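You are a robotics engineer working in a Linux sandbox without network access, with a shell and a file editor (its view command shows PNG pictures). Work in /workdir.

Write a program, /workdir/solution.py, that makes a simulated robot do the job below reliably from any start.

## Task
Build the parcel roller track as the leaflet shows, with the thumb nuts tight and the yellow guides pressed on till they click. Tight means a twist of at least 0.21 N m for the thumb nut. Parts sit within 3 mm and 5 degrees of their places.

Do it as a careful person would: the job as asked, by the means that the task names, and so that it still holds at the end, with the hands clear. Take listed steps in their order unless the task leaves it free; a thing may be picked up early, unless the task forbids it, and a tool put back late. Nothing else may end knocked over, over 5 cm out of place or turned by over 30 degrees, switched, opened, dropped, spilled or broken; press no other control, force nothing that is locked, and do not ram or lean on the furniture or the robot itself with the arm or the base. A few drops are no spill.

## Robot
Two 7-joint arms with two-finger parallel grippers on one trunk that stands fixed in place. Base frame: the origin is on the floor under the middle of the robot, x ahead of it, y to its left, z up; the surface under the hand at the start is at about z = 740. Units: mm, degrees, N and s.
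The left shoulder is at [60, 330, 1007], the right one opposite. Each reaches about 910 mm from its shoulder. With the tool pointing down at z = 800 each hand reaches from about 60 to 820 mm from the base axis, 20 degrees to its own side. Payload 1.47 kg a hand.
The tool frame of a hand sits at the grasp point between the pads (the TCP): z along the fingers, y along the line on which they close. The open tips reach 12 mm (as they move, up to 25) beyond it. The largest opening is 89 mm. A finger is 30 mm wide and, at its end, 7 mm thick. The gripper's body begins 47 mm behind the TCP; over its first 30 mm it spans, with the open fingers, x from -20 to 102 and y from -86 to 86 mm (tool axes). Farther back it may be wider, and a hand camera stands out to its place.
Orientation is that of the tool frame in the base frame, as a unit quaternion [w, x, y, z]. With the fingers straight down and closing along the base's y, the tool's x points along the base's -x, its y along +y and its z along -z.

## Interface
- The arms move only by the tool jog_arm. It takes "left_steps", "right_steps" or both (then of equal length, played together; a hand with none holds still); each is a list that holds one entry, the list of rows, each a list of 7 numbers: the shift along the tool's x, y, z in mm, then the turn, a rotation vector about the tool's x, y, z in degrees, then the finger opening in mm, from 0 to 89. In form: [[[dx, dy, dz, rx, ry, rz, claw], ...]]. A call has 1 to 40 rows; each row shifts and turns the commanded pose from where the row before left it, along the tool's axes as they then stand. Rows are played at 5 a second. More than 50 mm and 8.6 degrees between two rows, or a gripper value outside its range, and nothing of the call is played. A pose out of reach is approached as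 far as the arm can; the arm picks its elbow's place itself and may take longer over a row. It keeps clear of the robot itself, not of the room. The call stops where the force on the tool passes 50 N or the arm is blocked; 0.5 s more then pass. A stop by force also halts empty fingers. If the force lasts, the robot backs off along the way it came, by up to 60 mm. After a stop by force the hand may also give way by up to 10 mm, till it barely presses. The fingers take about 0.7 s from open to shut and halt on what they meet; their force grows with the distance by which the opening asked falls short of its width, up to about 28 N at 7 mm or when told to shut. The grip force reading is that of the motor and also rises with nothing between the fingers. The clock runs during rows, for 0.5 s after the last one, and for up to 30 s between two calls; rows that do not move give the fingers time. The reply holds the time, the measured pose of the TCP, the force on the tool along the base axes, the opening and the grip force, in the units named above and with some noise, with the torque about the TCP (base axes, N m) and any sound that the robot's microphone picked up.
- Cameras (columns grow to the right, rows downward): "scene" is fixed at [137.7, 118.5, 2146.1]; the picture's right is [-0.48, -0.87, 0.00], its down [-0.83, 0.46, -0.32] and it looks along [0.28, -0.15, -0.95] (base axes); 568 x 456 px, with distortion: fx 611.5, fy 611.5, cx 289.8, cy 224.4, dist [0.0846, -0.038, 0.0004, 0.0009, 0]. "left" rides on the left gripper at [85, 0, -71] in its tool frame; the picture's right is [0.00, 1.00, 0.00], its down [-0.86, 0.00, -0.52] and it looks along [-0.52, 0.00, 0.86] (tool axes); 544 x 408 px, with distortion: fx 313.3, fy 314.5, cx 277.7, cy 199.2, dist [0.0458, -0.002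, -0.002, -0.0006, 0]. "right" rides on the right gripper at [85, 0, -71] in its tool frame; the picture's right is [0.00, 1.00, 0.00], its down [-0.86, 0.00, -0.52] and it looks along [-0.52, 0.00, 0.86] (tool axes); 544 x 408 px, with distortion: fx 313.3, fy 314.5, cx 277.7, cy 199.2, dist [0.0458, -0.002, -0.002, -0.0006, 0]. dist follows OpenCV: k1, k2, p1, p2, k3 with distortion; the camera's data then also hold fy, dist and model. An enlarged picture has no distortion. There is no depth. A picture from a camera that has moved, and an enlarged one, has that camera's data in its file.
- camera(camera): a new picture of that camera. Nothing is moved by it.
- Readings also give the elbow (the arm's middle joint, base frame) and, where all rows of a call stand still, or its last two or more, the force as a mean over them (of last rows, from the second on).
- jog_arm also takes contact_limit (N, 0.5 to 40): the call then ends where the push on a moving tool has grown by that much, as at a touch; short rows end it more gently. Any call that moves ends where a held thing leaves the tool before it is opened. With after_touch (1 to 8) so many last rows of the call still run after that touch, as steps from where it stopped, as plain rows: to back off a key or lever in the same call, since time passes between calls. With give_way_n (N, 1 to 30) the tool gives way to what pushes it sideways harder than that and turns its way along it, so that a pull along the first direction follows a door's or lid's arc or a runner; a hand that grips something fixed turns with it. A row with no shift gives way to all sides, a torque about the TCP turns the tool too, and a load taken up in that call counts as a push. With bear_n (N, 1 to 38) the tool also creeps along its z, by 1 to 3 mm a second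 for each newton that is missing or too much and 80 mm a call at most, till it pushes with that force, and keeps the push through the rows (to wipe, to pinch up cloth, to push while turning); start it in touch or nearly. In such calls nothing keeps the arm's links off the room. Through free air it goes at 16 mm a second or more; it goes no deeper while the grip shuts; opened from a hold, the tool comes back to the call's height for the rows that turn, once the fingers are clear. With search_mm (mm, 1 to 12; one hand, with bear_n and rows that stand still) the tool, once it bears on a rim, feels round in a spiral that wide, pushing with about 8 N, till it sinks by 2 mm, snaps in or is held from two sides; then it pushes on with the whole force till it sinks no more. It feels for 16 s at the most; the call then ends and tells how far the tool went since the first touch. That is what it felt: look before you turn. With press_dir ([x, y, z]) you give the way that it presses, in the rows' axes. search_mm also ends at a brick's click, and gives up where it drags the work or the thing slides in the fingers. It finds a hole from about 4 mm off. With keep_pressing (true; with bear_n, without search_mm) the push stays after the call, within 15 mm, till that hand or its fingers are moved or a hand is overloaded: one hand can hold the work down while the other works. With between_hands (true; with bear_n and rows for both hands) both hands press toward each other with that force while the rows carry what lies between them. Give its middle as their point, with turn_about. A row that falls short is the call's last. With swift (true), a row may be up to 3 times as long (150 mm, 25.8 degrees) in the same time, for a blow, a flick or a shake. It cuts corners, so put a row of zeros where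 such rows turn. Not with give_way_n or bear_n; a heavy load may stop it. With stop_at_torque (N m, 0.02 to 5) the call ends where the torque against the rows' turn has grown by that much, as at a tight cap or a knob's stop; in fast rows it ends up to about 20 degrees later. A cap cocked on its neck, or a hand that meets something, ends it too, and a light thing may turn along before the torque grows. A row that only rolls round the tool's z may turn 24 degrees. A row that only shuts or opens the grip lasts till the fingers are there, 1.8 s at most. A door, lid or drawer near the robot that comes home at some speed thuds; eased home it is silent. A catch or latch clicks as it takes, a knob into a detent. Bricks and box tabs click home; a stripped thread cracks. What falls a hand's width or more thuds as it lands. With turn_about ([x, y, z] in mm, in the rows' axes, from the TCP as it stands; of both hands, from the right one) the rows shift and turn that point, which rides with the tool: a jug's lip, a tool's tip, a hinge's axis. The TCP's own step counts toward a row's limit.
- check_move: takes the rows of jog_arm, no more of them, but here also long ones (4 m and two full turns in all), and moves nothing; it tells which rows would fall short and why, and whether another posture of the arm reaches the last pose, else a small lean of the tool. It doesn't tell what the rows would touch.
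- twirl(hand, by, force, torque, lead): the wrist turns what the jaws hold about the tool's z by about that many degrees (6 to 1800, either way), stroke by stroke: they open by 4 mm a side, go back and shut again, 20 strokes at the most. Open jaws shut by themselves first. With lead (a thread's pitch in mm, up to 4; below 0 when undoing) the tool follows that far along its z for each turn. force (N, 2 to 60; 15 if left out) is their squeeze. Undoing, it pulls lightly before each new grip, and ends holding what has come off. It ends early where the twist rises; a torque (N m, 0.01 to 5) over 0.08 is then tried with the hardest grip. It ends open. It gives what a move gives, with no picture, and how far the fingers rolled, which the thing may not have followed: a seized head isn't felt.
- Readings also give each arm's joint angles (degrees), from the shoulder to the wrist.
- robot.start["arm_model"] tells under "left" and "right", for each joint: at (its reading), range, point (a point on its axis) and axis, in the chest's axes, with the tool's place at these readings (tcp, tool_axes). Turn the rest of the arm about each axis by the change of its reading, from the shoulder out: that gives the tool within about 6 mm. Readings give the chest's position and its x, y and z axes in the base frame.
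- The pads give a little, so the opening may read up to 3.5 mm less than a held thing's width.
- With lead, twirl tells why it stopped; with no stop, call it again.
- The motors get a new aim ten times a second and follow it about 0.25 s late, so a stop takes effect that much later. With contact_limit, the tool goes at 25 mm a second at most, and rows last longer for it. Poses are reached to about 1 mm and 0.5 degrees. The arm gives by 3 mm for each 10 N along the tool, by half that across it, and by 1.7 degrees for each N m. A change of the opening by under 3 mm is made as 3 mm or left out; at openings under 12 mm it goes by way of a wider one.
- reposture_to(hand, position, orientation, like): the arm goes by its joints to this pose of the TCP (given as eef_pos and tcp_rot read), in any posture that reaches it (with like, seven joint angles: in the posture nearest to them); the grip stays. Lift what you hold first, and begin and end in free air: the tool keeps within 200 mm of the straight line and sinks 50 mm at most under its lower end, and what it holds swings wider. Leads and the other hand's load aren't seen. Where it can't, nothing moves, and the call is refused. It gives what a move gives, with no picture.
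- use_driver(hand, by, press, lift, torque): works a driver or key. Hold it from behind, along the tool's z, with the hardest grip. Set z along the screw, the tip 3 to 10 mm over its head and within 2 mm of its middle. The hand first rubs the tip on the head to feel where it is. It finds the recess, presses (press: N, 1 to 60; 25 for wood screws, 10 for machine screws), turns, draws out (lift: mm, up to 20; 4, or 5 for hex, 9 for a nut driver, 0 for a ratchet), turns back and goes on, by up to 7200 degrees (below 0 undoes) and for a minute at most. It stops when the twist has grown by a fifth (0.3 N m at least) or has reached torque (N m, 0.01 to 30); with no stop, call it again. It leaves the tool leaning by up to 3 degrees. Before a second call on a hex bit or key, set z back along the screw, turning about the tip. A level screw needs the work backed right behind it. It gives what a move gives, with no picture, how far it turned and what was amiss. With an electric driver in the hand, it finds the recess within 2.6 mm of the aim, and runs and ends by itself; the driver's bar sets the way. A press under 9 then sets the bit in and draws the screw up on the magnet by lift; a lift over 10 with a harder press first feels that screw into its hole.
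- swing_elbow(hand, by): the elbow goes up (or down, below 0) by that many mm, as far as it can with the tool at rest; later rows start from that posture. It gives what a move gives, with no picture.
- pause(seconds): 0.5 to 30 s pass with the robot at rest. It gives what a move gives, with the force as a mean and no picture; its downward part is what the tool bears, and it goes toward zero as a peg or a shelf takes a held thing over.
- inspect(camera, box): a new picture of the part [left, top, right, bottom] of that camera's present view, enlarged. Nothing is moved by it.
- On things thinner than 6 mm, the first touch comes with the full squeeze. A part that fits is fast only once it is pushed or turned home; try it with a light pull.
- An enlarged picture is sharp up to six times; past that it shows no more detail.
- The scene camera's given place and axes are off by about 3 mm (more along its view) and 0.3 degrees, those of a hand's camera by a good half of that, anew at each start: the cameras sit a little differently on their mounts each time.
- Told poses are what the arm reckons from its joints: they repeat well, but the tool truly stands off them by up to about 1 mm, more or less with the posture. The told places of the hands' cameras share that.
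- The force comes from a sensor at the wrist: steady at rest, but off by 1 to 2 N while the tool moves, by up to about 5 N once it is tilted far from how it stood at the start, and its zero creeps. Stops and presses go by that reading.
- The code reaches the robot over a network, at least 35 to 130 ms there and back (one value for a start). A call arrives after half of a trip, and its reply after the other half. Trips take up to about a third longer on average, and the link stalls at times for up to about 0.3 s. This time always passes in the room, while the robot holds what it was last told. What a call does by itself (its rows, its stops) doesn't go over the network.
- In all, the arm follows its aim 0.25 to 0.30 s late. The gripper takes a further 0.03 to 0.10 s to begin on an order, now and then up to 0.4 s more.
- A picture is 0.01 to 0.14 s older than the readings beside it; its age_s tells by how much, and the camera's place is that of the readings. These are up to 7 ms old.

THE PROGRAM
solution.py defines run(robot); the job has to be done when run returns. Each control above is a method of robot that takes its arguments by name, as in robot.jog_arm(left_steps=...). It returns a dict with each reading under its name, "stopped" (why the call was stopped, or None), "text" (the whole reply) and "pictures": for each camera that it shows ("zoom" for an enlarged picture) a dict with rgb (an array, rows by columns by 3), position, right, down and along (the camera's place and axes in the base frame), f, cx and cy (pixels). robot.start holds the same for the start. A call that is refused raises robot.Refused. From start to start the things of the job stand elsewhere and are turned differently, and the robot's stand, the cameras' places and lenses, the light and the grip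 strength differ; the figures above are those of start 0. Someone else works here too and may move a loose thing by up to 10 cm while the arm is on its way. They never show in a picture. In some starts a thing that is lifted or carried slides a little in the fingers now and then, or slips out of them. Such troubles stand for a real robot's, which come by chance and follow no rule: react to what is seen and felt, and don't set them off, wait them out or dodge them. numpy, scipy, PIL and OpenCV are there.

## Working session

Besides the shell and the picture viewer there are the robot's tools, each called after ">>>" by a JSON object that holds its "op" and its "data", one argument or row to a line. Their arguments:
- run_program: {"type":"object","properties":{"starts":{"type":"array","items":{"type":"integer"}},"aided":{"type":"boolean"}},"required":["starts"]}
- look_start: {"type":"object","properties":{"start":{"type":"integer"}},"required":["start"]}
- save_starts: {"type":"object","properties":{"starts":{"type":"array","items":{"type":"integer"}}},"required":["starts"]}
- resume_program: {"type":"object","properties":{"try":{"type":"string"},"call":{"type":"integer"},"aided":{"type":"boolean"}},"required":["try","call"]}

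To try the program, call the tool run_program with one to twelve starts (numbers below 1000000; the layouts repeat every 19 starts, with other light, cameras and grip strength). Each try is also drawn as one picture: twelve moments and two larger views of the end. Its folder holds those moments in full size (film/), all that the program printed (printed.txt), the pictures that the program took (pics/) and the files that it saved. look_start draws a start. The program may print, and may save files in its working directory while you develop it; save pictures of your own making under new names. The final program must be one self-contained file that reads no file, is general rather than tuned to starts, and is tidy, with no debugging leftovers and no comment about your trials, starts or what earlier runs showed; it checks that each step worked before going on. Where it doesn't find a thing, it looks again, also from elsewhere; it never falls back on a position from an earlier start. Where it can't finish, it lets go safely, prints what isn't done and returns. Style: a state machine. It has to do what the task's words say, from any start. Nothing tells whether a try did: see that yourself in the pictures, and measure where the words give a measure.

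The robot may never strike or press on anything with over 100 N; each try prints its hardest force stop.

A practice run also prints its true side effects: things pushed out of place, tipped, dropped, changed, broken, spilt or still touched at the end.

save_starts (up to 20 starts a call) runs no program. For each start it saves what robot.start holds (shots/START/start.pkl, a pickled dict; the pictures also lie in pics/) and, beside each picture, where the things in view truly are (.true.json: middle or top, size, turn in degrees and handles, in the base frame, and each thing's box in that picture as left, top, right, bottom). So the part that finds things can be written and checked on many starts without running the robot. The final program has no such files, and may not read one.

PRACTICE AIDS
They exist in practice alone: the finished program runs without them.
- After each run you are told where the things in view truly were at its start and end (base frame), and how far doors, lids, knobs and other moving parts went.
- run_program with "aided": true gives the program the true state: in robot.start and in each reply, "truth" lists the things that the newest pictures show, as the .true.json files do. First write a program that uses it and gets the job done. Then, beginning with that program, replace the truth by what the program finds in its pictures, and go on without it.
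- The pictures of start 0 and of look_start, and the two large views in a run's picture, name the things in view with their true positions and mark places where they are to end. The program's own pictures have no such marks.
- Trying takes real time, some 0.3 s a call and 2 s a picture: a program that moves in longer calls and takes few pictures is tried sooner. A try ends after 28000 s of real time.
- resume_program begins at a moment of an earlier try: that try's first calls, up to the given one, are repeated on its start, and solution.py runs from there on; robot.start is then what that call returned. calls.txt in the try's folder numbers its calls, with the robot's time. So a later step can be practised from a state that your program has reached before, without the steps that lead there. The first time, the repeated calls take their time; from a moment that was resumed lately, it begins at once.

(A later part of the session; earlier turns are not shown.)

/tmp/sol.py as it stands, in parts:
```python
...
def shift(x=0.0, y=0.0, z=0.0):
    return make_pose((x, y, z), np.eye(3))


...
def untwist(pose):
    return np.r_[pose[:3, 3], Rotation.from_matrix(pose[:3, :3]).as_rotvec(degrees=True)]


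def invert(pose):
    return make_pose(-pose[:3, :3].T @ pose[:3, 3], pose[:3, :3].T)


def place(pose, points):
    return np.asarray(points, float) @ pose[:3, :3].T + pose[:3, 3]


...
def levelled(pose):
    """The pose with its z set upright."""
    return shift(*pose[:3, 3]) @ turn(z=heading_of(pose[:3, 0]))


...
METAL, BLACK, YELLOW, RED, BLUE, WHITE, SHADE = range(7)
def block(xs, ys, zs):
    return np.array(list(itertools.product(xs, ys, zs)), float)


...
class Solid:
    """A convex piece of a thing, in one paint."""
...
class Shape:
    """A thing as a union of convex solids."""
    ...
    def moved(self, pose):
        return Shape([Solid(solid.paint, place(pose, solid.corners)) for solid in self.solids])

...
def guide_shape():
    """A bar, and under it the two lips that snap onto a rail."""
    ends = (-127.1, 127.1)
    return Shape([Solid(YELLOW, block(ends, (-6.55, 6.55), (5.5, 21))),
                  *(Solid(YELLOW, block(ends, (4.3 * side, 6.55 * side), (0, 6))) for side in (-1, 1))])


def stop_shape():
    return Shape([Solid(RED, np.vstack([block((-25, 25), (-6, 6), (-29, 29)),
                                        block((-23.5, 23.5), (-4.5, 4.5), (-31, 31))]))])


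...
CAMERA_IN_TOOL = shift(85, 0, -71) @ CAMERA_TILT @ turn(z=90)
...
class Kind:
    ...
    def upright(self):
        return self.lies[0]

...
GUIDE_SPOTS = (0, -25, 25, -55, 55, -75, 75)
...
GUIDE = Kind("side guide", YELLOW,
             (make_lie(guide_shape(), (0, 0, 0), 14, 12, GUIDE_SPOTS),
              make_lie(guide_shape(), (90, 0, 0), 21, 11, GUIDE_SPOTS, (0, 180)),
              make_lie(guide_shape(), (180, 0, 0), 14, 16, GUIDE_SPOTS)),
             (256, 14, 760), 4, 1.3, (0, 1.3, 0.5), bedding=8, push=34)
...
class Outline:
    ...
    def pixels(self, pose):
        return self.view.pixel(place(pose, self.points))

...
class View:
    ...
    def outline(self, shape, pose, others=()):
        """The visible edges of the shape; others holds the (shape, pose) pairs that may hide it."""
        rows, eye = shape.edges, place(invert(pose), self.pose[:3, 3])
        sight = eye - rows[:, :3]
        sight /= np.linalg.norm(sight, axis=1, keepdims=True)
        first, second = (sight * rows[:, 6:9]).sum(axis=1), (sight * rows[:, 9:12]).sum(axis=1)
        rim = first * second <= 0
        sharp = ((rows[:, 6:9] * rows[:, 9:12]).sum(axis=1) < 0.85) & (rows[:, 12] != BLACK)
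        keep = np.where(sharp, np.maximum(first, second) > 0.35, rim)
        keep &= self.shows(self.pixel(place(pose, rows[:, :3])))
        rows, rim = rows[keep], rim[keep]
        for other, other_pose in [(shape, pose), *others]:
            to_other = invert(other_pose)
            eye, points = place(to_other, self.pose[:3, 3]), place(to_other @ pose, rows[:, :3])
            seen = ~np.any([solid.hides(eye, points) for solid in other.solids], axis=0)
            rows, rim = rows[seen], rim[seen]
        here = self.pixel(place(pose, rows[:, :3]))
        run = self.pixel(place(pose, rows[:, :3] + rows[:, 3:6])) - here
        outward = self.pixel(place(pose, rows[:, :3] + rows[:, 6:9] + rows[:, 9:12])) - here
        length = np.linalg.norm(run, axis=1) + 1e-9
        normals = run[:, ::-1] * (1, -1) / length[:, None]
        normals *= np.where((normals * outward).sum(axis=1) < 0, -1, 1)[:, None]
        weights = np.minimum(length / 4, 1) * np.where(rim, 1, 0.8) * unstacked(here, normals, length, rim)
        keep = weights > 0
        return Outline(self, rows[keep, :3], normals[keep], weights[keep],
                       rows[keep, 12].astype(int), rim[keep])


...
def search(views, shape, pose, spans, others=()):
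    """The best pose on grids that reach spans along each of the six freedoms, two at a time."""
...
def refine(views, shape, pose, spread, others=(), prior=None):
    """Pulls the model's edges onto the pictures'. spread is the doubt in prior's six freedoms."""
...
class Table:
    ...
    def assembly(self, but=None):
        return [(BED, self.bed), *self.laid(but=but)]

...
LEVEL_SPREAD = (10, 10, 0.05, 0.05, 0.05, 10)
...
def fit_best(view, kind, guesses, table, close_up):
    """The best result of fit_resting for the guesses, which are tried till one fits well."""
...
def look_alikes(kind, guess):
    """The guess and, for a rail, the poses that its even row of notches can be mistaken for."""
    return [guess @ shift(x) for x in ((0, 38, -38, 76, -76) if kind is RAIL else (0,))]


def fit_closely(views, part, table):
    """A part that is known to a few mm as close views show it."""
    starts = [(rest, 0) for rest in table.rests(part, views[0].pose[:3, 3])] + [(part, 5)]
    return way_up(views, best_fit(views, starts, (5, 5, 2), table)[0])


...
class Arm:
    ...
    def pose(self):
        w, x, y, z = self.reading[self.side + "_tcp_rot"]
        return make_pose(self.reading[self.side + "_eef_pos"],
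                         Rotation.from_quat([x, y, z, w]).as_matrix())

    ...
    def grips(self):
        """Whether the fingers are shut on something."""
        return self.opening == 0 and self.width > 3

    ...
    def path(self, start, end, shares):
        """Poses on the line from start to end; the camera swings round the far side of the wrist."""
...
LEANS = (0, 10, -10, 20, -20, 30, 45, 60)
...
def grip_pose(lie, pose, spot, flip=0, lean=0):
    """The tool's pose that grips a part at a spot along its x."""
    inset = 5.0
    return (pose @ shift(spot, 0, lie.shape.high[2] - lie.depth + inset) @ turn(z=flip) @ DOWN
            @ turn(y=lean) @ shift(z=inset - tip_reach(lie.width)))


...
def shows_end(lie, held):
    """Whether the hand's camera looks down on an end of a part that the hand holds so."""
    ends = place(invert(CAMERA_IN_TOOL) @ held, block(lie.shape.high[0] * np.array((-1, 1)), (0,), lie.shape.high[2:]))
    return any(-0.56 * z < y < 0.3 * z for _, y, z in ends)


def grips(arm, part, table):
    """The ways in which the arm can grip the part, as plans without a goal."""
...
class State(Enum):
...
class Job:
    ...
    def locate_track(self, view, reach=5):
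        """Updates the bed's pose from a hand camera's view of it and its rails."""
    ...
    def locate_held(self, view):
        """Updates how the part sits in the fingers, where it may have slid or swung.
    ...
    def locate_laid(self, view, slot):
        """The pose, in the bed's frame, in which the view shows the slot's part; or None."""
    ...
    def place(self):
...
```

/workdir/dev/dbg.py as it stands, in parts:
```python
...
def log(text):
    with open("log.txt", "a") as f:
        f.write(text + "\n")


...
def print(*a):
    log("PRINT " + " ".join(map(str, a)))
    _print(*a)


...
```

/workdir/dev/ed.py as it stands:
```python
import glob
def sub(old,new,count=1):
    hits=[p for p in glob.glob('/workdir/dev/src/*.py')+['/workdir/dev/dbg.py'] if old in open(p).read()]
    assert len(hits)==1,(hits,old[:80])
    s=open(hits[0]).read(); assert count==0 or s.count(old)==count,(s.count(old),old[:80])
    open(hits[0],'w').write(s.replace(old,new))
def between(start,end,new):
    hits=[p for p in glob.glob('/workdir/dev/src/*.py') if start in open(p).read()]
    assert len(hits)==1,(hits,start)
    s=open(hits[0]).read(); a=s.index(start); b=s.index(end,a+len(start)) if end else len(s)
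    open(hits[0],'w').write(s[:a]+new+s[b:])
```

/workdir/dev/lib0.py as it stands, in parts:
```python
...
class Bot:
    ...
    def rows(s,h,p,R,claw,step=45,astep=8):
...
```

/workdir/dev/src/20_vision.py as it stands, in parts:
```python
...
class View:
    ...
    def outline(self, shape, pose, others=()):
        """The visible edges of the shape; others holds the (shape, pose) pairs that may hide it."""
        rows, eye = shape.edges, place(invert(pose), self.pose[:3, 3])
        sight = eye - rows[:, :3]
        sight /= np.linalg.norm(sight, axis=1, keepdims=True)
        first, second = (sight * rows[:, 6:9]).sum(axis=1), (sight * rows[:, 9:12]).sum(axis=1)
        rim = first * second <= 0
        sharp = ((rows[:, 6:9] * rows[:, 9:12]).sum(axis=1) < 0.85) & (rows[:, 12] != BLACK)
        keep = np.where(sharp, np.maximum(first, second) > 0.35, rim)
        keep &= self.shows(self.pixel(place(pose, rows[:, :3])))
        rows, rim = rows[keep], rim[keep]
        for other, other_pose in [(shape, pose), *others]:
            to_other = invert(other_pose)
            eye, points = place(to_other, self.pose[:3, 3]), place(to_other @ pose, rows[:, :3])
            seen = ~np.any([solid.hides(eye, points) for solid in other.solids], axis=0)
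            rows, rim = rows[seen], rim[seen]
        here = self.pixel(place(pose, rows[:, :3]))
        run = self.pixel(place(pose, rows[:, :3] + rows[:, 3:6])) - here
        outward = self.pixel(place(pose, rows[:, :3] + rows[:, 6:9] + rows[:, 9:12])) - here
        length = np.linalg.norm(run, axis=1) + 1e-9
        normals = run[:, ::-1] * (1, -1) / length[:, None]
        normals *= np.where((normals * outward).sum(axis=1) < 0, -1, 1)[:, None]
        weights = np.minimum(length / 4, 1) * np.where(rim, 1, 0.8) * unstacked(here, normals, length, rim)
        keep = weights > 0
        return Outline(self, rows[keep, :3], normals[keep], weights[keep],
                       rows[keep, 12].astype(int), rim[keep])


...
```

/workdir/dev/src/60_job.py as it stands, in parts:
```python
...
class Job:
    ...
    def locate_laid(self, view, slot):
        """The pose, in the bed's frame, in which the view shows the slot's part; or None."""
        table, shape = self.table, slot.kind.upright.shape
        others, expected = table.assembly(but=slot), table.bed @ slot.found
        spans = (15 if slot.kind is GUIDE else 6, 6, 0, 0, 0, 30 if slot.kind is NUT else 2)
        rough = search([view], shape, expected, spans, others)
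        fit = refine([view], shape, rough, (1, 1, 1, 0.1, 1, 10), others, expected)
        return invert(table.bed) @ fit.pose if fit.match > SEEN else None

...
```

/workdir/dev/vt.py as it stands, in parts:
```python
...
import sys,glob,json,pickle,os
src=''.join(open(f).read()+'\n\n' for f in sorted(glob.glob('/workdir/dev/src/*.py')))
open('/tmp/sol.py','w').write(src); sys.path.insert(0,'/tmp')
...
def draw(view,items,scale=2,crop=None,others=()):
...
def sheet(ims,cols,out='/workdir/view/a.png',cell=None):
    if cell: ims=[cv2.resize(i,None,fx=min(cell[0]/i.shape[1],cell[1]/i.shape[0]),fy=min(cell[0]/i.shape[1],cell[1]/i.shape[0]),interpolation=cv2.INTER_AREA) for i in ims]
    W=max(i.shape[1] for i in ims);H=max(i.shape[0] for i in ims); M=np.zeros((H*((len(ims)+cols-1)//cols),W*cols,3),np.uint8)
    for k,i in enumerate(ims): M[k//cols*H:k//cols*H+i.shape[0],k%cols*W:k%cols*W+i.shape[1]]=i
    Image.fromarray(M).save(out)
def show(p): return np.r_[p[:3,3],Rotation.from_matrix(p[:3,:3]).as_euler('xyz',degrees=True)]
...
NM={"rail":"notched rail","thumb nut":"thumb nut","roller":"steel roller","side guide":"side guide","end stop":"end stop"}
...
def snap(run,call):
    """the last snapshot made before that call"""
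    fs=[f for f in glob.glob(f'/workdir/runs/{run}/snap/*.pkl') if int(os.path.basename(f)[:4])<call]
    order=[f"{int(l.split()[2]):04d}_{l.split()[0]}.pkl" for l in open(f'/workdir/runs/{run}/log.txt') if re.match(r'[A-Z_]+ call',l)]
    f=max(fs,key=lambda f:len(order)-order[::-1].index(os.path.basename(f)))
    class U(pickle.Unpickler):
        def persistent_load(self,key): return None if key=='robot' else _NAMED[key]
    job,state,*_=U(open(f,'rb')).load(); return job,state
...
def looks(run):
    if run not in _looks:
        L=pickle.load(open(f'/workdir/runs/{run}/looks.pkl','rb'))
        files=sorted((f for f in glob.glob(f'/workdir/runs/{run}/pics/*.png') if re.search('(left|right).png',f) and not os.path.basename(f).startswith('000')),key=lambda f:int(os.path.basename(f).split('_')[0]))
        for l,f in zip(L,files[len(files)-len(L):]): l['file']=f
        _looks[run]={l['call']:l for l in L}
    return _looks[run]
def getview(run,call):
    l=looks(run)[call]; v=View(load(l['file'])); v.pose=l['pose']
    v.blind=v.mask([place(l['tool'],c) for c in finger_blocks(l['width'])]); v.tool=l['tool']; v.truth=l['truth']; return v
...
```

```bash
cd /workdir; cp -r dev/src /tmp/src_022; python - <<'E'
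import re,glob,numpy as np
for f in sorted(glob.glob('runs/02[02]_*/log.txt')):
    out=[];P=None
    for l in open(f):
        if re.match(r'[A-Z_]+ call',l):
            if P: 
                P=np.array(P); out.append(f"{kind} {np.linalg.norm(P[:,:2]-P[0,:2],axis=1).max():.1f}{'*' if snap else ''}")
            P=[] if l.startswith('PRESS') else None; snap=False; go=False; kind=l.split()[-1]
        elif P is not None and 'p=' in l:
            go|='contact_limit' in l; snap|='heard' in l
            if go: P.append(eval(re.search(r'p=(\[.*?\])',l)[1]))
    print(f[5:16],out[:6])
E
cat > dev/reall.py <<'E'
# every hand-camera look of the runs again, offline, against the truth; prints statistics
import sys,time,collections; sys.path.insert(0,'/workdir/dev')
from vt import *
import sol
F=[]; old=sol.refine
def rf(*a,**k):
    r=old(*a,**k); F.append(r); return r
sol.refine=rf
B=[]; ob=sol.best_fit
def bf(*a):
    r=ob(*a); B.append(r[1]); return r
sol.best_fit=bf
S=collections.defaultdict(list)
def truth(v,k,pose):
    tr=min((t for t in v.truth if NM[k.name]==t['name']),key=lambda t:math.dist(t['centre'],pose[:3,3]),default=None)
    return np.full(3,np.nan) if tr is None else (pose[:3,3]-tr['centre'])@levelled(pose)[:3,:3]
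what=sys.argv[1].split(','); kinds=sys.argv[2].split(',')
for run in sys.argv[3:]:
  q=None
  for c in looks(run):
    job,state=snap(run,c)
    if state.name not in what or job.slot is None or not any(n in job.slot.kind.name for n in kinds): continue
    if job.troubles>1: break
    v=getview(run,c); T=job.table; k=job.slot.kind; key=(state.name,k.name); tag=(run[4:],c)
    qq=Rotation.from_matrix(v.tool[:3,:3]).as_quat()
    job.arm.reading={**job.arm.reading,job.arm.side+'_eef_pos':v.tool[:3,3],job.arm.side+'_tcp_rot':[qq[3],*qq[:3]]}
    if state is State.LOOK:
        p,f=fit_best(v,k,look_alikes(k,job.part.pose),T,True); q=sol.fit_closely([v],p,T); cu=v
        S[key].append((tag,B[-1].match,*truth(v,k,q.pose)))
    elif state is State.APPROACH and q is not None:
        shape=q.lie.shape; f=refine([v],shape,search([v],shape,q.pose,(5,5,0,0,0,2),T.assembly()),(3,*LEVEL_SPREAD[1:]),T.assembly())
        q=sol.fit_closely([cu,v],replace(q,pose=f.pose),T); S[key].append((tag,B[-1].match,*truth(v,k,q.pose)))
    elif state is State.PLACE:
        F.clear(); ok=job.locate_held(v); S[key].append((tag,max(f.match for f in F),*truth(v,k,v.tool@job.held)))
        b=T.bed
        try: job.locate_track(v)
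        except Trouble: pass
        S[('track',k.name)].append((tag,F[-1].match,*untwist(invert(b)@T.bed)[:3]))
    elif state is State.CHECK:
        try: job.locate_track(v)
        except Trouble: continue
        F.clear(); r=job.locate_laid(v,job.slot)
        S[key].append((tag,max(f.match for f in F),*(truth(v,k,T.bed@r) if r is not None else [np.nan]*3)))
for key in sorted(S):
    A=np.array([r[1:] for r in S[key]]); worst=np.nanargmax(np.nan_to_num(np.abs(A[:,1:]).max(1),nan=99))
    print(f'{key[0]:8s} {key[1]:10s} n={len(A):3d} match',np.percentile(A[:,0],[0,10,50]).round(2),'rms',np.sqrt(np.nanmean(A[:,1:]**2,0)).round(2),'mean',np.nanmean(A[:,1:],0).round(2),'worst',S[key][worst][0],A[worst].round(1))
    if os.environ.get('V'):
        for r in S[key]: print('    ',r[0],np.round(r[1:],2))
E
R="022_start5 022_start8 022_start10 022_start11 022_start12 022_start13 022_start15"; time python dev/reall.py LOOK,APPROACH,PLACE,CHECK rail,nut,roller,guide,stop $R
```

```text
020_start1/ ['guide 1.4*', 'guide 0.9*', 'stop 0.6']
020_start11 ['guide 1.0*']
020_start4/ ['guide 0.9*', 'guide 0.9*', 'stop 0.5']
020_start5/ []
022_start10 ['guide 1.1*', 'guide 0.8*', 'stop 0.3']
022_start11 ['guide 0.4*', 'guide 0.4*', 'stop 0.7']
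022_start12 ['guide 0.5*', 'guide 0.4*', 'stop 0.2']
022_start13 ['guide 1.0*', 'guide 1.1*', 'stop 0.2']
022_start15 ['guide 7.1', 'guide 0.4', 'guide 0.3', 'guide 2.8', 'guide 0.8', 'guide 1.0']
022_start17 []
022_start5/ ['guide 0.7', 'guide 0.4', 'guide 0.8', 'guide 0.6', 'guide 0.9', 'guide 0.5']
022_start8/ ['guide 0.6*', 'guide 0.3*', 'stop 0.2']
APPROACH end stop   n=  5 match [0.52 0.56 0.62] rms [0.38 0.29 0.  ] mean [ 0.28 -0.08 -0.  ] worst ('start8', 370) [ 0.6  0.5  0.4 -0. ]
APPROACH rail       n= 15 match [0.32 0.47 0.57] rms [ 0.47 17.64  0.01] mean [-0.12 -4.43 -0.  ] worst ('start15', 33) [  0.3  -0.1 -68.3  -0. ]
APPROACH roller     n= 50 match [0.37 0.44 0.5 ] rms [0.32 0.73 0.55] mean [ 0.13 -0.07  0.53] worst ('start5', 276) [0.4 0.4 1.9 0.5]
APPROACH side guide n= 13 match [0.53 0.54 0.68] rms [0.86 0.53 0.62] mean [ 0.51 -0.15  0.48] worst ('start5', 295) [ 0.5 -0.5 -1.6 -0.6]
APPROACH thumb nut  n= 28 match [0.55 0.6  0.67] rms [0.45 0.66 0.97] mean [0.07 0.39 0.64] worst ('start13', 122) [0.6 0.2 1.2 4.4]
CHECK    end stop   n=  5 match [0.36 0.42 0.52] rms [0.63 1.   0.53] mean [-0.57 -0.78  0.45] worst ('start12', 369) [ 0.4 -0.4 -1.7  0.3]
CHECK    rail       n= 14 match [0.53 0.53 0.63] rms [0.63 0.45 0.34] mean [0.14 0.01 0.05] worst ('start5', 43) [ 0.7 -1.5  0.   0.5]
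CHECK    roller     n= 49 match [0.47 0.53 0.6 ] rms [0.44 0.81 0.51] mean [-0.09 -0.3   0.26] worst ('start5', 258) [ 0.6  0.1  1.7 -0.3]
CHECK    side guide n= 13 match [0.27 0.47 0.78] rms [1.57 0.41 1.34] mean [0.32 0.21 0.72] worst ('start15', 342) [ 0.3 -4.1 -0.2  2. ]
CHECK    thumb nut  n= 28 match [0.68 0.72 0.78] rms [0.57 0.47 0.44] mean [ 0.03 -0.1  -0.16] worst ('start13', 132) [ 0.8  1.5 -0.8 -0.4]
LOOK     end stop   n=  5 match [0.45 0.48 0.58] rms [0.4  0.34 0.  ] mean [-0.22 -0.15  0.  ] worst ('start11', 386) [ 0.4 -0.7 -0.3 -0. ]
LOOK     rail       n= 16 match [0.08 0.51 0.62] rms [ 1.9  12.32  0.1 ] mean [ 0.24 -2.78 -0.03] worst ('start15', 35) [  0.1   7.2 -49.2  -0. ]
LOOK     roller     n= 50 match [0.39 0.45 0.5 ] rms [0.33 0.82 0.55] mean [ 0.08 -0.15  0.53] worst ('start15', 233) [ 0.4 -0.3 -2.   0.6]
LOOK     side guide n= 13 match [0.58 0.69 0.78] rms [0.62 0.5  0.5 ] mean [ 0.34 -0.24  0.42] worst ('start5', 293) [ 0.7 -0.1 -1.3 -0.5]
LOOK     thumb nut  n= 29 match [0.06 0.57 0.67] rms [ 1.69 16.8   0.5 ] mean [ 0.37 -2.75  0.5 ] worst ('start13', 81) [  0.1   8.7 -90.4   0.5]
PLACE    end stop   n=  5 match [0.6  0.61 0.62] rms [0.52 0.78 0.3 ] mean [ 0.15 -0.55 -0.17] worst ('start12', 356) [ 0.7 -0.2 -1.3 -0. ]
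PLACE    rail       n= 14 match [0.58 0.62 0.69] rms [0.79 0.42 0.34] mean [ 0.02 -0.18  0.06] worst ('start5', 24) [ 0.6  1.5 -0.3  0.4]
PLACE    roller     n= 51 match [0.44 0.51 0.57] rms [0.5  0.67 0.87] mean [ 0.1  -0.33  0.7 ] worst ('start11', 275) [ 0.5 -0.  -0.7  1.9]
PLACE    side guide n= 12 match [0.51 0.54 0.64] rms [1.84 0.54 0.5 ] mean [ 0.46 -0.24 -0.14] worst ('start15', 332) [ 0.5 -4.6  0.3 -0.2]
PLACE    thumb nut  n= 31 match [0.54 0.62 0.68] rms [0.86 0.6  0.89] mean [ 0.68 -0.11  0.3 ] worst ('start13', 127) [ 0.7  1.6 -0.1  4.2]
track    end stop   n=  5 match [0.54 0.55 0.57] rms [0.33 0.64 0.28] mean [-0.08  0.57  0.19] worst ('start11', 393) [0.6 0.4 1.1 0.5]
track    rail       n= 14 match [0.54 0.61 0.71] rms [0.49 0.64 0.35] mean [-0.26  0.24 -0.03] worst ('start5', 38) [ 0.7 -0.7  1.4 -0.5]
track    roller     n= 51 match [0.51 0.55 0.63] rms [0.38 0.34 0.48] mean [-0.01 -0.04  0.05] worst ('start11', 233) [0.7 0.3 0.3 1.5]
track    side guide n= 12 match [0.3  0.35 0.57] rms [1.11 0.96 0.67] mean [-0.62 -0.27 -0.36] worst ('start12', 327) [ 0.4 -2.8  0.3 -0.2]
track    thumb nut  n= 31 match [0.58 0.62 0.69] rms [0.33 0.55 0.71] mean [ 0.09 -0.02  0.1 ] worst ('start13', 127) [ 0.7 -0.1 -0.3  2.8]
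real	2m42.103s
user	2m47.189s
sys	0m2.446s
```

```bash
cd /workdir; python - <<'E'
import sys; sys.path.insert(0,'dev')
from ed import *
sub("keep = np.where(sharp, np.maximum(first, second) > 0.35, rim)","keep = rim | (sharp & (np.maximum(first, second) > 0.35))")
sub('''        rough = search([view], shape, expected, spans, others)
        fit = refine([view], shape, rough, (1, 1, 1, 0.1, 1, 10), others, expected)
        return''','''        near, astray = (refine([view], shape, pose, (1, 1, 1, 0.1, 1, 10), others)
                        for pose in (expected, search([view], shape, expected, spans, others)))
        fit = astray if astray.match > near.match + 0.03 else near
        return''')
E
R="022_start5 022_start8 022_start10 022_start11 022_start12 022_start13 022_start15"; time python dev/reall.py LOOK,APPROACH,PLACE,CHECK rail,nut,roller,guide,stop $R
```

```text
APPROACH end stop   n=  5 match [0.63 0.64 0.66] rms [0.48 0.29 0.  ] mean [ 0.33 -0.07 -0.  ] worst ('start8', 370) [0.7 0.9 0.4 0. ]
APPROACH rail       n= 15 match [0.32 0.44 0.56] rms [ 0.45 17.58  0.01] mean [-0.11 -4.39 -0.  ] worst ('start15', 33) [  0.3  -0.2 -68.1  -0. ]
APPROACH roller     n= 50 match [0.37 0.42 0.49] rms [0.32 0.73 0.55] mean [ 0.14 -0.06  0.53] worst ('start5', 276) [0.4 0.4 1.9 0.5]
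APPROACH side guide n= 13 match [0.45 0.53 0.59] rms [0.64 0.54 0.59] mean [ 0.4  -0.15  0.46] worst ('start5', 295) [ 0.4  1.  -1.7 -0.7]
APPROACH thumb nut  n= 28 match [0.55 0.6  0.67] rms [0.45 0.66 0.97] mean [0.07 0.39 0.64] worst ('start13', 122) [0.6 0.2 1.2 4.4]
CHECK    end stop   n=  5 match [0.45 0.5  0.6 ] rms [0.32 1.01 0.33] mean [-0.14 -0.78  0.2 ] worst ('start12', 369) [ 0.5  0.1 -1.7  0.1]
CHECK    rail       n= 14 match [0.51 0.52 0.61] rms [0.64 0.48 0.33] mean [ 0.13 -0.05  0.03] worst ('start5', 43) [ 0.6 -1.5 -0.1  0.5]
CHECK    roller     n= 49 match [0.48 0.53 0.59] rms [0.42 0.8  0.45] mean [-0.03 -0.3  -0.07] worst ('start5', 258) [ 0.6  0.1  1.7 -0.7]
CHECK    side guide n= 13 match [0.63 0.64 0.73] rms [1.01 0.46 1.05] mean [0.42 0.17 0.56] worst ('start5', 340) [ 0.6 -0.4 -0.5  2.4]
CHECK    thumb nut  n= 28 match [0.7  0.74 0.79] rms [0.57 0.47 0.46] mean [ 0.02 -0.1  -0.16] worst ('start13', 132) [ 0.8  1.5 -0.8 -0.4]
LOOK     end stop   n=  5 match [0.59 0.6  0.61] rms [0.49 0.34 0.  ] mean [ 0.18 -0.15 -0.  ] worst ('start8', 368) [0.6 0.9 0.4 0. ]
LOOK     rail       n= 16 match [0.08 0.49 0.59] rms [ 1.97 12.26  0.  ] mean [ 0.25 -2.66 -0.  ] worst ('start15', 35) [  0.1   7.5 -48.9  -0. ]
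LOOK     roller     n= 50 match [0.37 0.41 0.49] rms [0.34 0.82 0.55] mean [ 0.09 -0.15  0.53] worst ('start5', 274) [0.4 0.1 2.  0.5]
LOOK     side guide n= 13 match [0.45 0.59 0.78] rms [0.61 0.27 0.49] mean [ 0.32 -0.03  0.44] worst ('start10', 341) [0.8 1.1 0.2 0.5]
LOOK     thumb nut  n= 29 match [0.06 0.57 0.67] rms [ 1.69 16.8   0.5 ] mean [ 0.37 -2.75  0.5 ] worst ('start13', 81) [  0.1   8.7 -90.4   0.5]
PLACE    end stop   n=  5 match [0.59 0.6  0.62] rms [0.52 0.78 0.3 ] mean [ 0.15 -0.55 -0.19] worst ('start12', 356) [ 0.7 -0.2 -1.3 -0. ]
PLACE    rail       n= 14 match [0.57 0.61 0.67] rms [0.8  0.42 0.35] mean [ 0.02 -0.18  0.08] worst ('start5', 24) [ 0.6  1.5 -0.3  0.5]
PLACE    roller     n= 51 match [0.48 0.51 0.59] rms [0.49 0.68 0.85] mean [ 0.05 -0.31  0.65] worst ('start11', 275) [ 0.6  0.1 -0.7  2.1]
PLACE    side guide n= 12 match [0.28 0.36 0.43] rms [0.87 0.5  0.51] mean [ 0.24 -0.27 -0.23] worst ('start10', 319) [ 0.5  1.6 -0.4  0.1]
PLACE    thumb nut  n= 31 match [0.54 0.62 0.68] rms [0.86 0.6  0.89] mean [ 0.68 -0.11  0.3 ] worst ('start13', 127) [ 0.7  1.6 -0.1  4.2]
track    end stop   n=  5 match [0.52 0.52 0.56] rms [0.33 0.63 0.25] mean [-0.08  0.56  0.19] worst ('start11', 393) [0.5 0.4 1.1 0.5]
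track    rail       n= 14 match [0.51 0.57 0.69] rms [0.49 0.63 0.35] mean [-0.25  0.25 -0.04] worst ('start5', 38) [ 0.7 -0.7  1.5 -0.5]
track    roller     n= 51 match [0.51 0.55 0.63] rms [0.38 0.34 0.48] mean [-0.02 -0.04  0.05] worst ('start11', 233) [0.7 0.2 0.3 1.5]
track    side guide n= 12 match [0.4  0.41 0.56] rms [0.39 0.95 0.67] mean [-0.24 -0.25 -0.33] worst ('start5', 300) [ 0.5  0.2 -2.1  1. ]
track    thumb nut  n= 31 match [0.57 0.59 0.65] rms [0.33 0.54 0.65] mean [ 0.1  -0.04  0.07] worst ('start13', 127) [ 0.6 -0.1 -0.5  2.4]
real	2m53.942s
user	3m4.192s
sys	0m1.869s
```

```bash
cd /workdir; cat > /tmp/v4.py <<'E'
import sys; sys.path.insert(0,'/workdir/dev')
from vt import *
ims=[]
for run,call in (('022_start5',300),('022_start15',332),('022_start12',298),('022_start8',316),('022_start10',319),('022_start13',302)):
    L=looks(run); call=min(L,key=lambda c:abs(c-call))
    v=getview(run,call); job,st=snap(run,call)
    qq=Rotation.from_matrix(v.tool[:3,:3]).as_quat()
    job.arm.reading={**job.arm.reading,job.arm.side+'_eef_pos':v.tool[:3,3],job.arm.side+'_tcp_rot':[qq[3],*qq[:3]]}
    b=job.held; ok=job.locate_held(v); print(run,ok,untwist(invert(b)@job.held))
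    im=draw(v,[(GUIDE.upright.shape,v.tool@job.held)],scale=6)
    ims.append(im[150:750,1400:1950])
sheet(ims,3)
E
python /tmp/v4.py
```

```text
022_start5 True [ 0.58 -0.9   0.   -0.   -0.   -0.03]
022_start15 True [ 0.94 -0.08  0.    0.   -0.    0.17]
022_start12 True [-0.49 -0.26  0.   -0.   -0.    0.03]
022_start8 True [-1.   -0.44 -0.46  0.   -0.58 -0.01]
022_start10 True [ 0.38 -0.55  0.   -0.   -0.   -0.07]
022_start13 True [-0.27  0.58  0.   -0.   -0.    0.09]
```

View /workdir/view/a.png

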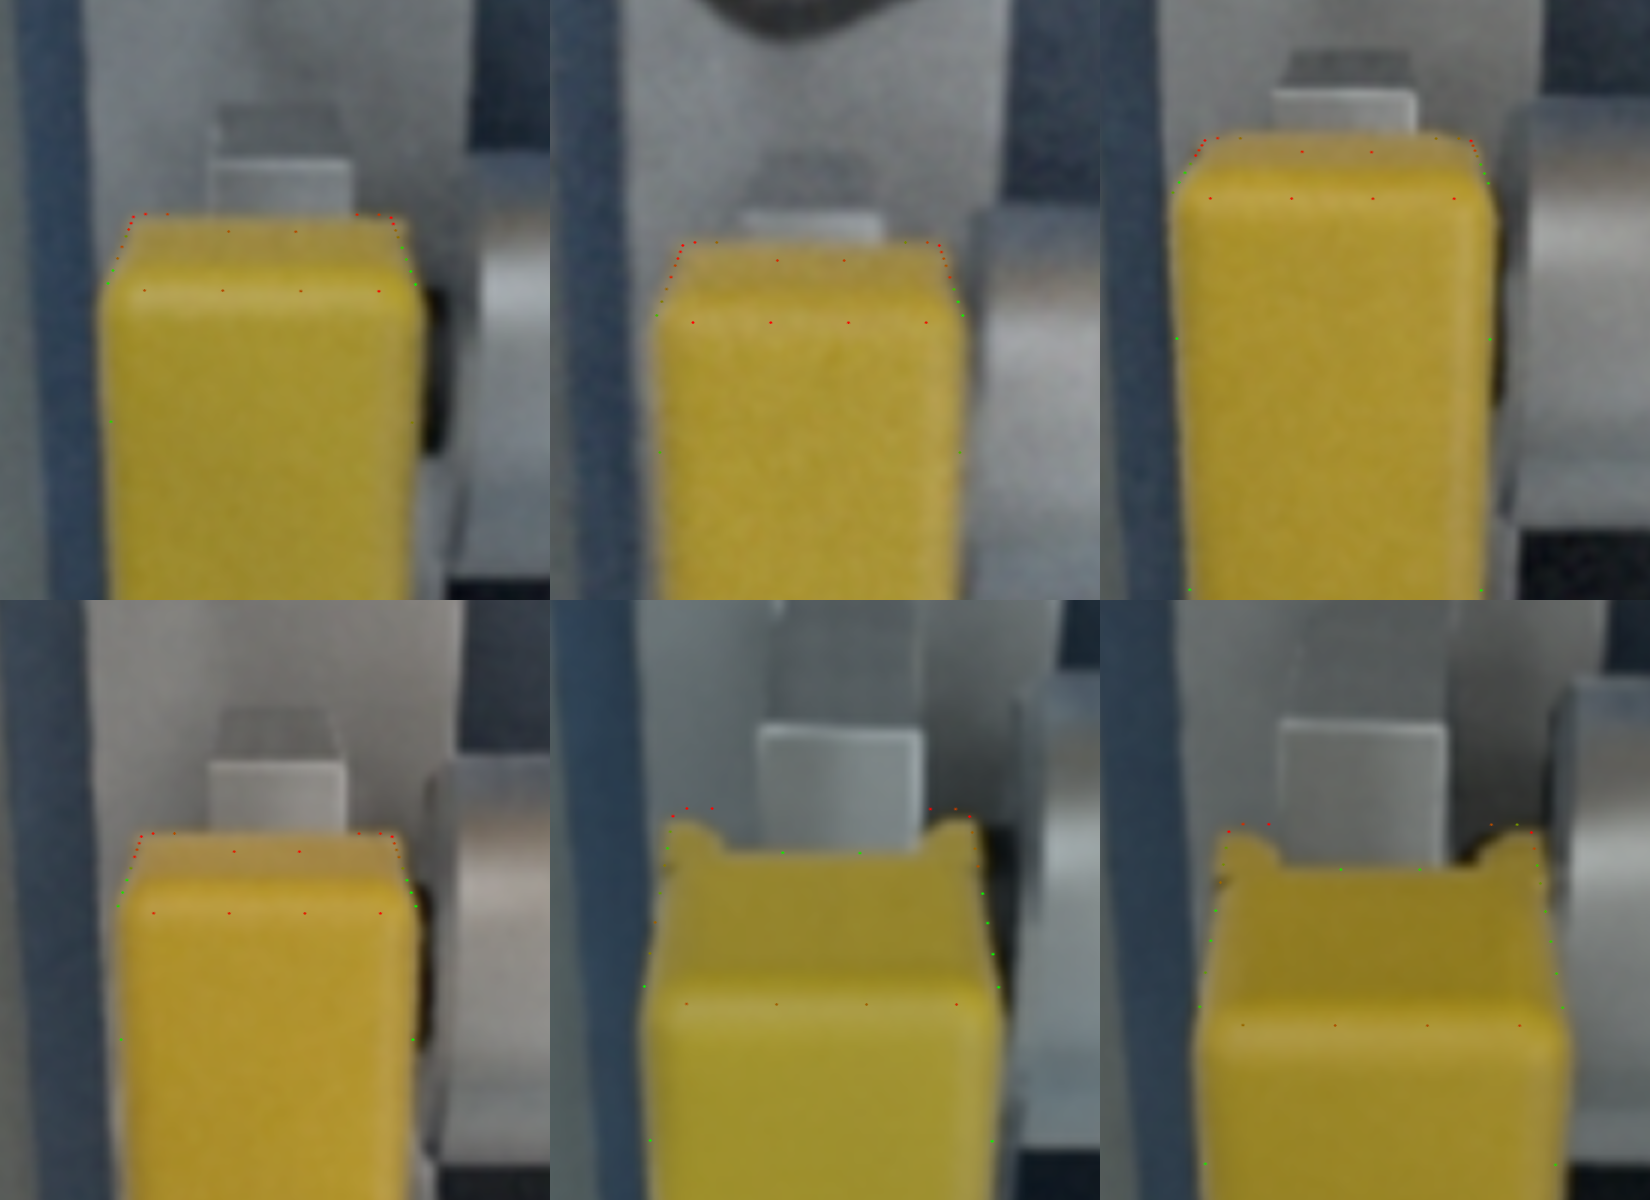

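```bash
cd /workdir; python - <<'E'
import sys; sys.path.insert(0,'dev')
from ed import *
sub("sharp = ((rows[:, 6:9] * rows[:, 9:12]).sum(axis=1) < 0.85) & (rows[:, 12] != BLACK)","sharp = ((rows[:, 6:9] * rows[:, 9:12]).sum(axis=1) < 0.85) & ~np.isin(rows[:, 12], (BLACK, YELLOW))")
E
cat > /tmp/g1.py <<'E'
import sys; sys.path.insert(0,'/workdir/dev')
from vt import *
C=[]
for run in "022_start5 022_start8 022_start10 022_start11 022_start12 022_start13 022_start15".split():
  for c in looks(run):
    job,state=snap(run,c)
    if job.slot is None or job.slot.kind is not GUIDE or state.name not in('LOOK','APPROACH','PLACE','CHECK') or job.troubles>1: continue
    v=getview(run,c); nxt,_=snap(run,c+1); T=job.table
    if state is State.PLACE: pose,others=v.tool@job.held,[]
    elif state is State.CHECK:
        job.table.bed=nxt.table.bed; r=job.locate_laid(v,job.slot); pose,others=T.bed@r,T.assembly(but=job.slot)
    else:
        if nxt.part.lie is not GUIDE.upright: continue
        pose,others=nxt.part.pose,T.assembly()
    C.append((state.name,v,pose,others))
def shape(L=128,W=7,ch=1.2,zb=5.5,LL=126.5,LW=6.8,li=4.3,z0=0):
    return Shape([Solid(YELLOW,np.vstack([block((-L,L),(-W,W),(zb,21-ch)),block((ch-L,L-ch),(ch-W,W-ch),(21,))])),
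       *(Solid(YELLOW,block((-LL,LL),(li*s,LW*s),(z0,zb+.5))) for s in (-1,1))]).moved(shift(z=-10.5))
def ev(**p):
    s=shape(**p); R={}
    for n,v,pose,o in C:
        f=refine([v],s,search([v],s,pose,(3,1.5,0,0,0,0),o),(2,1,.02 if n=='PLACE' else .7,.05,.02 if n=='PLACE' else .3,.3),o); R.setdefault(n,[]).append(f.match)
    return np.mean([np.mean(x) for x in R.values()]),{k:(round(np.min(x),2),round(np.mean(x),2)) for k,x in R.items()}
P=dict(L=128,W=7,ch=1.2,zb=5.5,LL=126.5,LW=6.8,li=4.3,z0=0); best=ev(**P); print(len(C),best)
for rnd in range(2):
  for k,d in dict(L=.4,W=.2,ch=.4,zb=1,LL=.7,LW=.3,li=.5).items():
    for sg in(-1,1):
        ok=False
        while True:
            Q={**P,k:round(P[k]+sg*d,2)}
            if Q['ch']<.3: break
            r=ev(**Q)
            if r[0]>best[0]+.001: P,best,ok=Q,r,True
            else: break
        if ok: break
  print(P,best,flush=True)
E
time python /tmp/g1.py 2>&1 | sed 's/np.float64//g'
```

```text
49 ((0.5920306038809018), {'LOOK': ((0.37), (0.68)), 'APPROACH': ((0.35), (0.63)), 'PLACE': ((0.28), (0.48)), 'CHECK': ((0.39), (0.58))})
{'L': 128, 'W': 6.8, 'ch': 1.2, 'zb': 5.5, 'LL': 125.8, 'LW': 6.5, 'li': 4.3, 'z0': 0} ((0.6514296190450912), {'LOOK': ((0.43), (0.72)), 'APPROACH': ((0.44), (0.7)), 'PLACE': ((0.37), (0.53)), 'CHECK': ((0.45), (0.65))})
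{'L': 128, 'W': 6.8, 'ch': 1.2, 'zb': 5.5, 'LL': 125.8, 'LW': 6.5, 'li': 4.3, 'z0': 0} ((0.6514296190450912), {'LOOK': ((0.43), (0.72)), 'APPROACH': ((0.44), (0.7)), 'PLACE': ((0.37), (0.53)), 'CHECK': ((0.45), (0.65))})
real	0m35.084s
user	0m30.950s
sys	0m1.753s
```

```bash
cd /workdir; sed -i '/^P=dict/,$d' /tmp/g1.py; cat >> /tmp/g1.py <<'E'
s=shape(W=6.8,LL=125.8,LW=6.5); R=[]
for n,v,pose,o in C:
    f=refine([v],s,search([v],s,pose,(3,1.5,0,0,0,0),o),(2,1,.02 if n=='PLACE' else .7,.05,.02 if n=='PLACE' else .3,.3),o); R.append((f.match,n,v,f.pose,o))
R.sort(key=lambda r:r[0]); print([(round(r[0],2),r[1]) for r in R[:14]])
ims=[]
for n in ('LOOK','APPROACH','CHECK'):
  for m,_,v,p,o in [r for r in R if r[1]==n][:2]:
    im=draw(v,[(s,p)],scale=5,others=o); O=v.outline(s,p,o); uv=O.pixels(p)
    for sg in(-1,1):
        c=(uv[np.argmax(sg*O.points[:,0])]*5).astype(int); im2=np.pad(im,((200,200),(200,200),(0,0))); ims.append(im2[c[1]:c[1]+400,c[0]:c[0]+400])
sheet(ims,4)
E
python /tmp/g1.py
```

```text
[(0.37, 'PLACE'), (0.38, 'PLACE'), (0.41, 'PLACE'), (0.42, 'PLACE'), (0.43, 'LOOK'), (0.44, 'APPROACH'), (0.44, 'PLACE'), (0.45, 'CHECK'), (0.47, 'LOOK'), (0.5, 'APPROACH'), (0.5, 'PLACE'), (0.56, 'PLACE'), (0.57, 'CHECK'), (0.58, 'PLACE')]
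```

View /workdir/view/a.png

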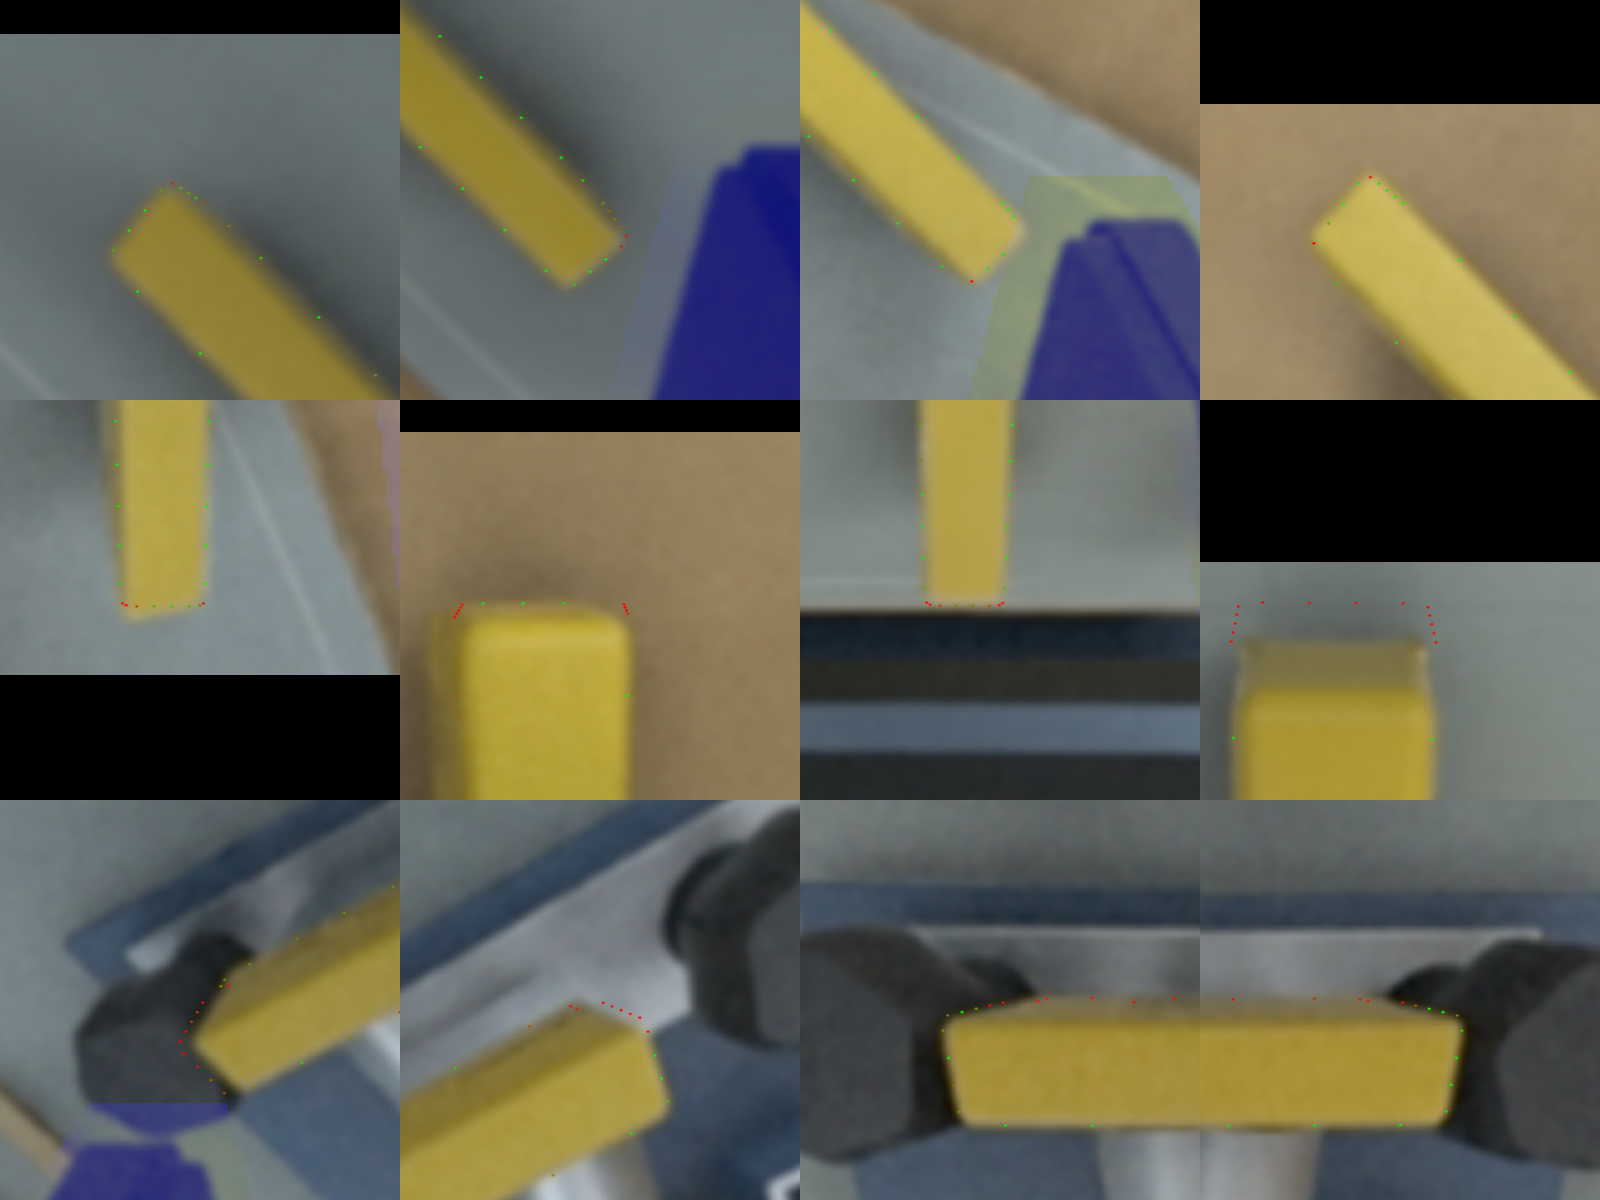

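```bash
cd /workdir; python - <<'E'
import sys; sys.path.insert(0,'dev')
from ed import *
sub("~np.isin(rows[:, 12], (BLACK, YELLOW))","(rows[:, 12] != BLACK)")
E
sed -i '/^def shape/,$d' /tmp/g1.py; cp /tmp/g1.py /tmp/g0.py; cat >> /tmp/g1.py <<'E'
def shape(L=128,W=7,LT=127.2,WT=6.4,zb=5.5,LL=125.8,LW=6.5,li=4.3,zt=21):
    return Shape([Solid(YELLOW,np.vstack([block((-L,L),(-W,W),(zb,)),block((-LT,LT),(-WT,WT),(zt,))])),
       *(Solid(YELLOW,block((-LL,LL),(li*s,LW*s),(0,zb+.5))) for s in (-1,1))]).moved(shift(z=-10.5))
def ev(**p):
    s=shape(**p); R={}
    for n,v,pose,o in C:
        f=refine([v],s,search([v],s,pose,(6,1.5,0,0,0,0),o),(2,1,.02 if n=='PLACE' else 1.5,.05,.02 if n=='PLACE' else .3,.3),o); R.setdefault(n,[]).append(f.match)
    return np.mean([np.mean(x) for x in R.values()]),{k:(round(np.min(x),2),round(np.mean(x),2)) for k,x in R.items()}
P=dict(L=128,W=7,LT=127.2,WT=6.4,zb=5.5,LL=125.8,LW=6.5,li=4.3); best=ev(**P); print(len(C),best)
for rnd in range(2):
  for k,d in dict(LT=.3,WT=.2,L=.3,W=.2,zb=1,LL=.7,LW=.3,li=.5).items():
    for sg in(-1,1):
        ok=False
        while True:
            Q={**P,k:round(P[k]+sg*d,2)}
            r=ev(**Q)
            if r[0]>best[0]+.001: P,best,ok=Q,r,True
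            else: break
        if ok: break
  print(P,best,flush=True)
E
time python /tmp/g1.py 2>&1 | sed 's/np.float64//g'
```

```text
49 ((0.6174171403213502), {'LOOK': ((0.49), (0.76)), 'APPROACH': ((0.38), (0.59)), 'PLACE': ((0.3), (0.4)), 'CHECK': ((0.64), (0.72))})
{'L': 127.1, 'W': 7.2, 'LT': 127.2, 'WT': 6.6, 'zb': 5.5, 'LL': 125.8, 'LW': 6.5, 'li': 4.3} ((0.6438903542416737), {'LOOK': ((0.5), (0.74)), 'APPROACH': ((0.4), (0.64)), 'PLACE': ((0.33), (0.48)), 'CHECK': ((0.64), (0.71))})
{'L': 126.8, 'W': 7.2, 'LT': 127.5, 'WT': 6.6, 'zb': 5.5, 'LL': 125.8, 'LW': 6.8, 'li': 4.3} ((0.6565477350508617), {'LOOK': ((0.52), (0.74)), 'APPROACH': ((0.39), (0.67)), 'PLACE': ((0.35), (0.49)), 'CHECK': ((0.64), (0.72))})
real	0m44.462s
user	0m43.026s
sys	0m0.912s
```

```bash
cd /workdir; python - <<'E'
import sys; sys.path.insert(0,'dev')
from ed import *
between("def guide_shape():","def stop_shape():",'''def guide_shape():
    """A bar with rounded top edges, and under it the two lips that snap onto a rail."""
    bar = np.vstack([block((-127.8, 127.8), (-7, 7), (5.5,)),
                     block((-127.3, 127.3), (-6.55, 6.55), (21,))])
    lips = [block((-125.8, 125.8), (4.3 * side, 6.55 * side), (0, 6)) for side in (-1, 1)]
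    return Shape([Solid(YELLOW, corners) for corners in (bar, *lips)])


''')
between("def shows_end(lie, held):","def grips(",'''def shows_end(lie, held):
    """Whether the hand's camera has a clear view of an end face of a part that the hand holds so."""
    camera = invert(held) @ CAMERA_IN_TOOL
    corner = lie.shape.high * (np.sign(camera[0, 3]), 0, 1)
    sight = camera[:3, 3] - corner
    _, y, z = place(invert(camera), corner)
    return sight[0] * np.sign(corner[0]) > 0.28 * np.linalg.norm(sight) and -0.56 * z < y < 0.3 * z


''')
E
cat > /tmp/g2.py <<'E'
import sys; sys.path.insert(0,'/workdir/dev')
from vt import *
import sol
for spot in GUIDE_SPOTS:
    print(spot,[(l,int(shows_end(GUIDE.upright,invert(grip_pose(GUIDE.upright,np.eye(4),spot,0,l))))) for l in LEANS])
F=[]; old=sol.refine
def rf(*a,**k):
    r=old(*a,**k); F.append(r); return r
sol.refine=rf
for run in sorted(os.listdir('runs')):
  if run<'016' or not os.path.exists(f'runs/{run}/looks.pkl'): continue
  for c in looks(run):
    try: job,state=snap(run,c)
    except Exception as e: break
    if job.slot is None or job.slot.kind is not GUIDE or state is not State.PLACE or job.troubles>1: continue
    if not shows_end(GUIDE.upright,job.held): continue
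    v=getview(run,c); qq=Rotation.from_matrix(v.tool[:3,:3]).as_quat()
    job.arm.reading={**job.arm.reading,job.arm.side+'_eef_pos':v.tool[:3,3],job.arm.side+'_tcp_rot':[qq[3],*qq[:3]]}
    b=job.held; out=[]
    tr=min((t for t in v.truth if 'guide' in t['name']),key=lambda t:math.dist(t['centre'],(v.tool@b)[:3,3]))
    for dx in(-9,-4,0,4,9):
        job.held=b@shift(dx); F.clear(); ok=job.locate_held(v); p=v.tool@job.held
        out.append(f"{((p[:3,3]-tr['centre'])@p[:3,0]):.1f}/{max(f.match for f in F):.2f}")
    print(run,c,show(invert(b))[[0,4]],out)
E
python /tmp/g2.py
```

```text
0 [(0, 0), (10, 0), (-10, 0), (20, 0), (-20, 0), (30, 0), (45, 0), (60, 0)]
-25 [(0, 0), (10, 0), (-10, 0), (20, 0), (-20, 0), (30, 0), (45, 0), (60, 0)]
25 [(0, 0), (10, 0), (-10, 0), (20, 0), (-20, 0), (30, 0), (45, 0), (60, 0)]
-55 [(0, 0), (10, 0), (-10, 0), (20, 0), (-20, 0), (30, 0), (45, 0), (60, 0)]
55 [(0, 0), (10, 0), (-10, 1), (20, 0), (-20, 1), (30, 0), (45, 0), (60, 0)]
-75 [(0, 0), (10, 0), (-10, 0), (20, 0), (-20, 0), (30, 0), (45, 0), (60, 0)]
75 [(0, 1), (10, 0), (-10, 1), (20, 0), (-20, 1), (30, 0), (45, 0), (60, 0)]
022_start10 319 [58.42 10.1 ] ['0.9/0.54', '0.9/0.54', '0.8/0.54', '0.8/0.54', '10.2/0.26']
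022_start13 302 [58.12  9.93] ['0.1/0.44', '-0.1/0.47', '-0.1/0.47', '-0.1/0.47', '9.9/0.23']
```

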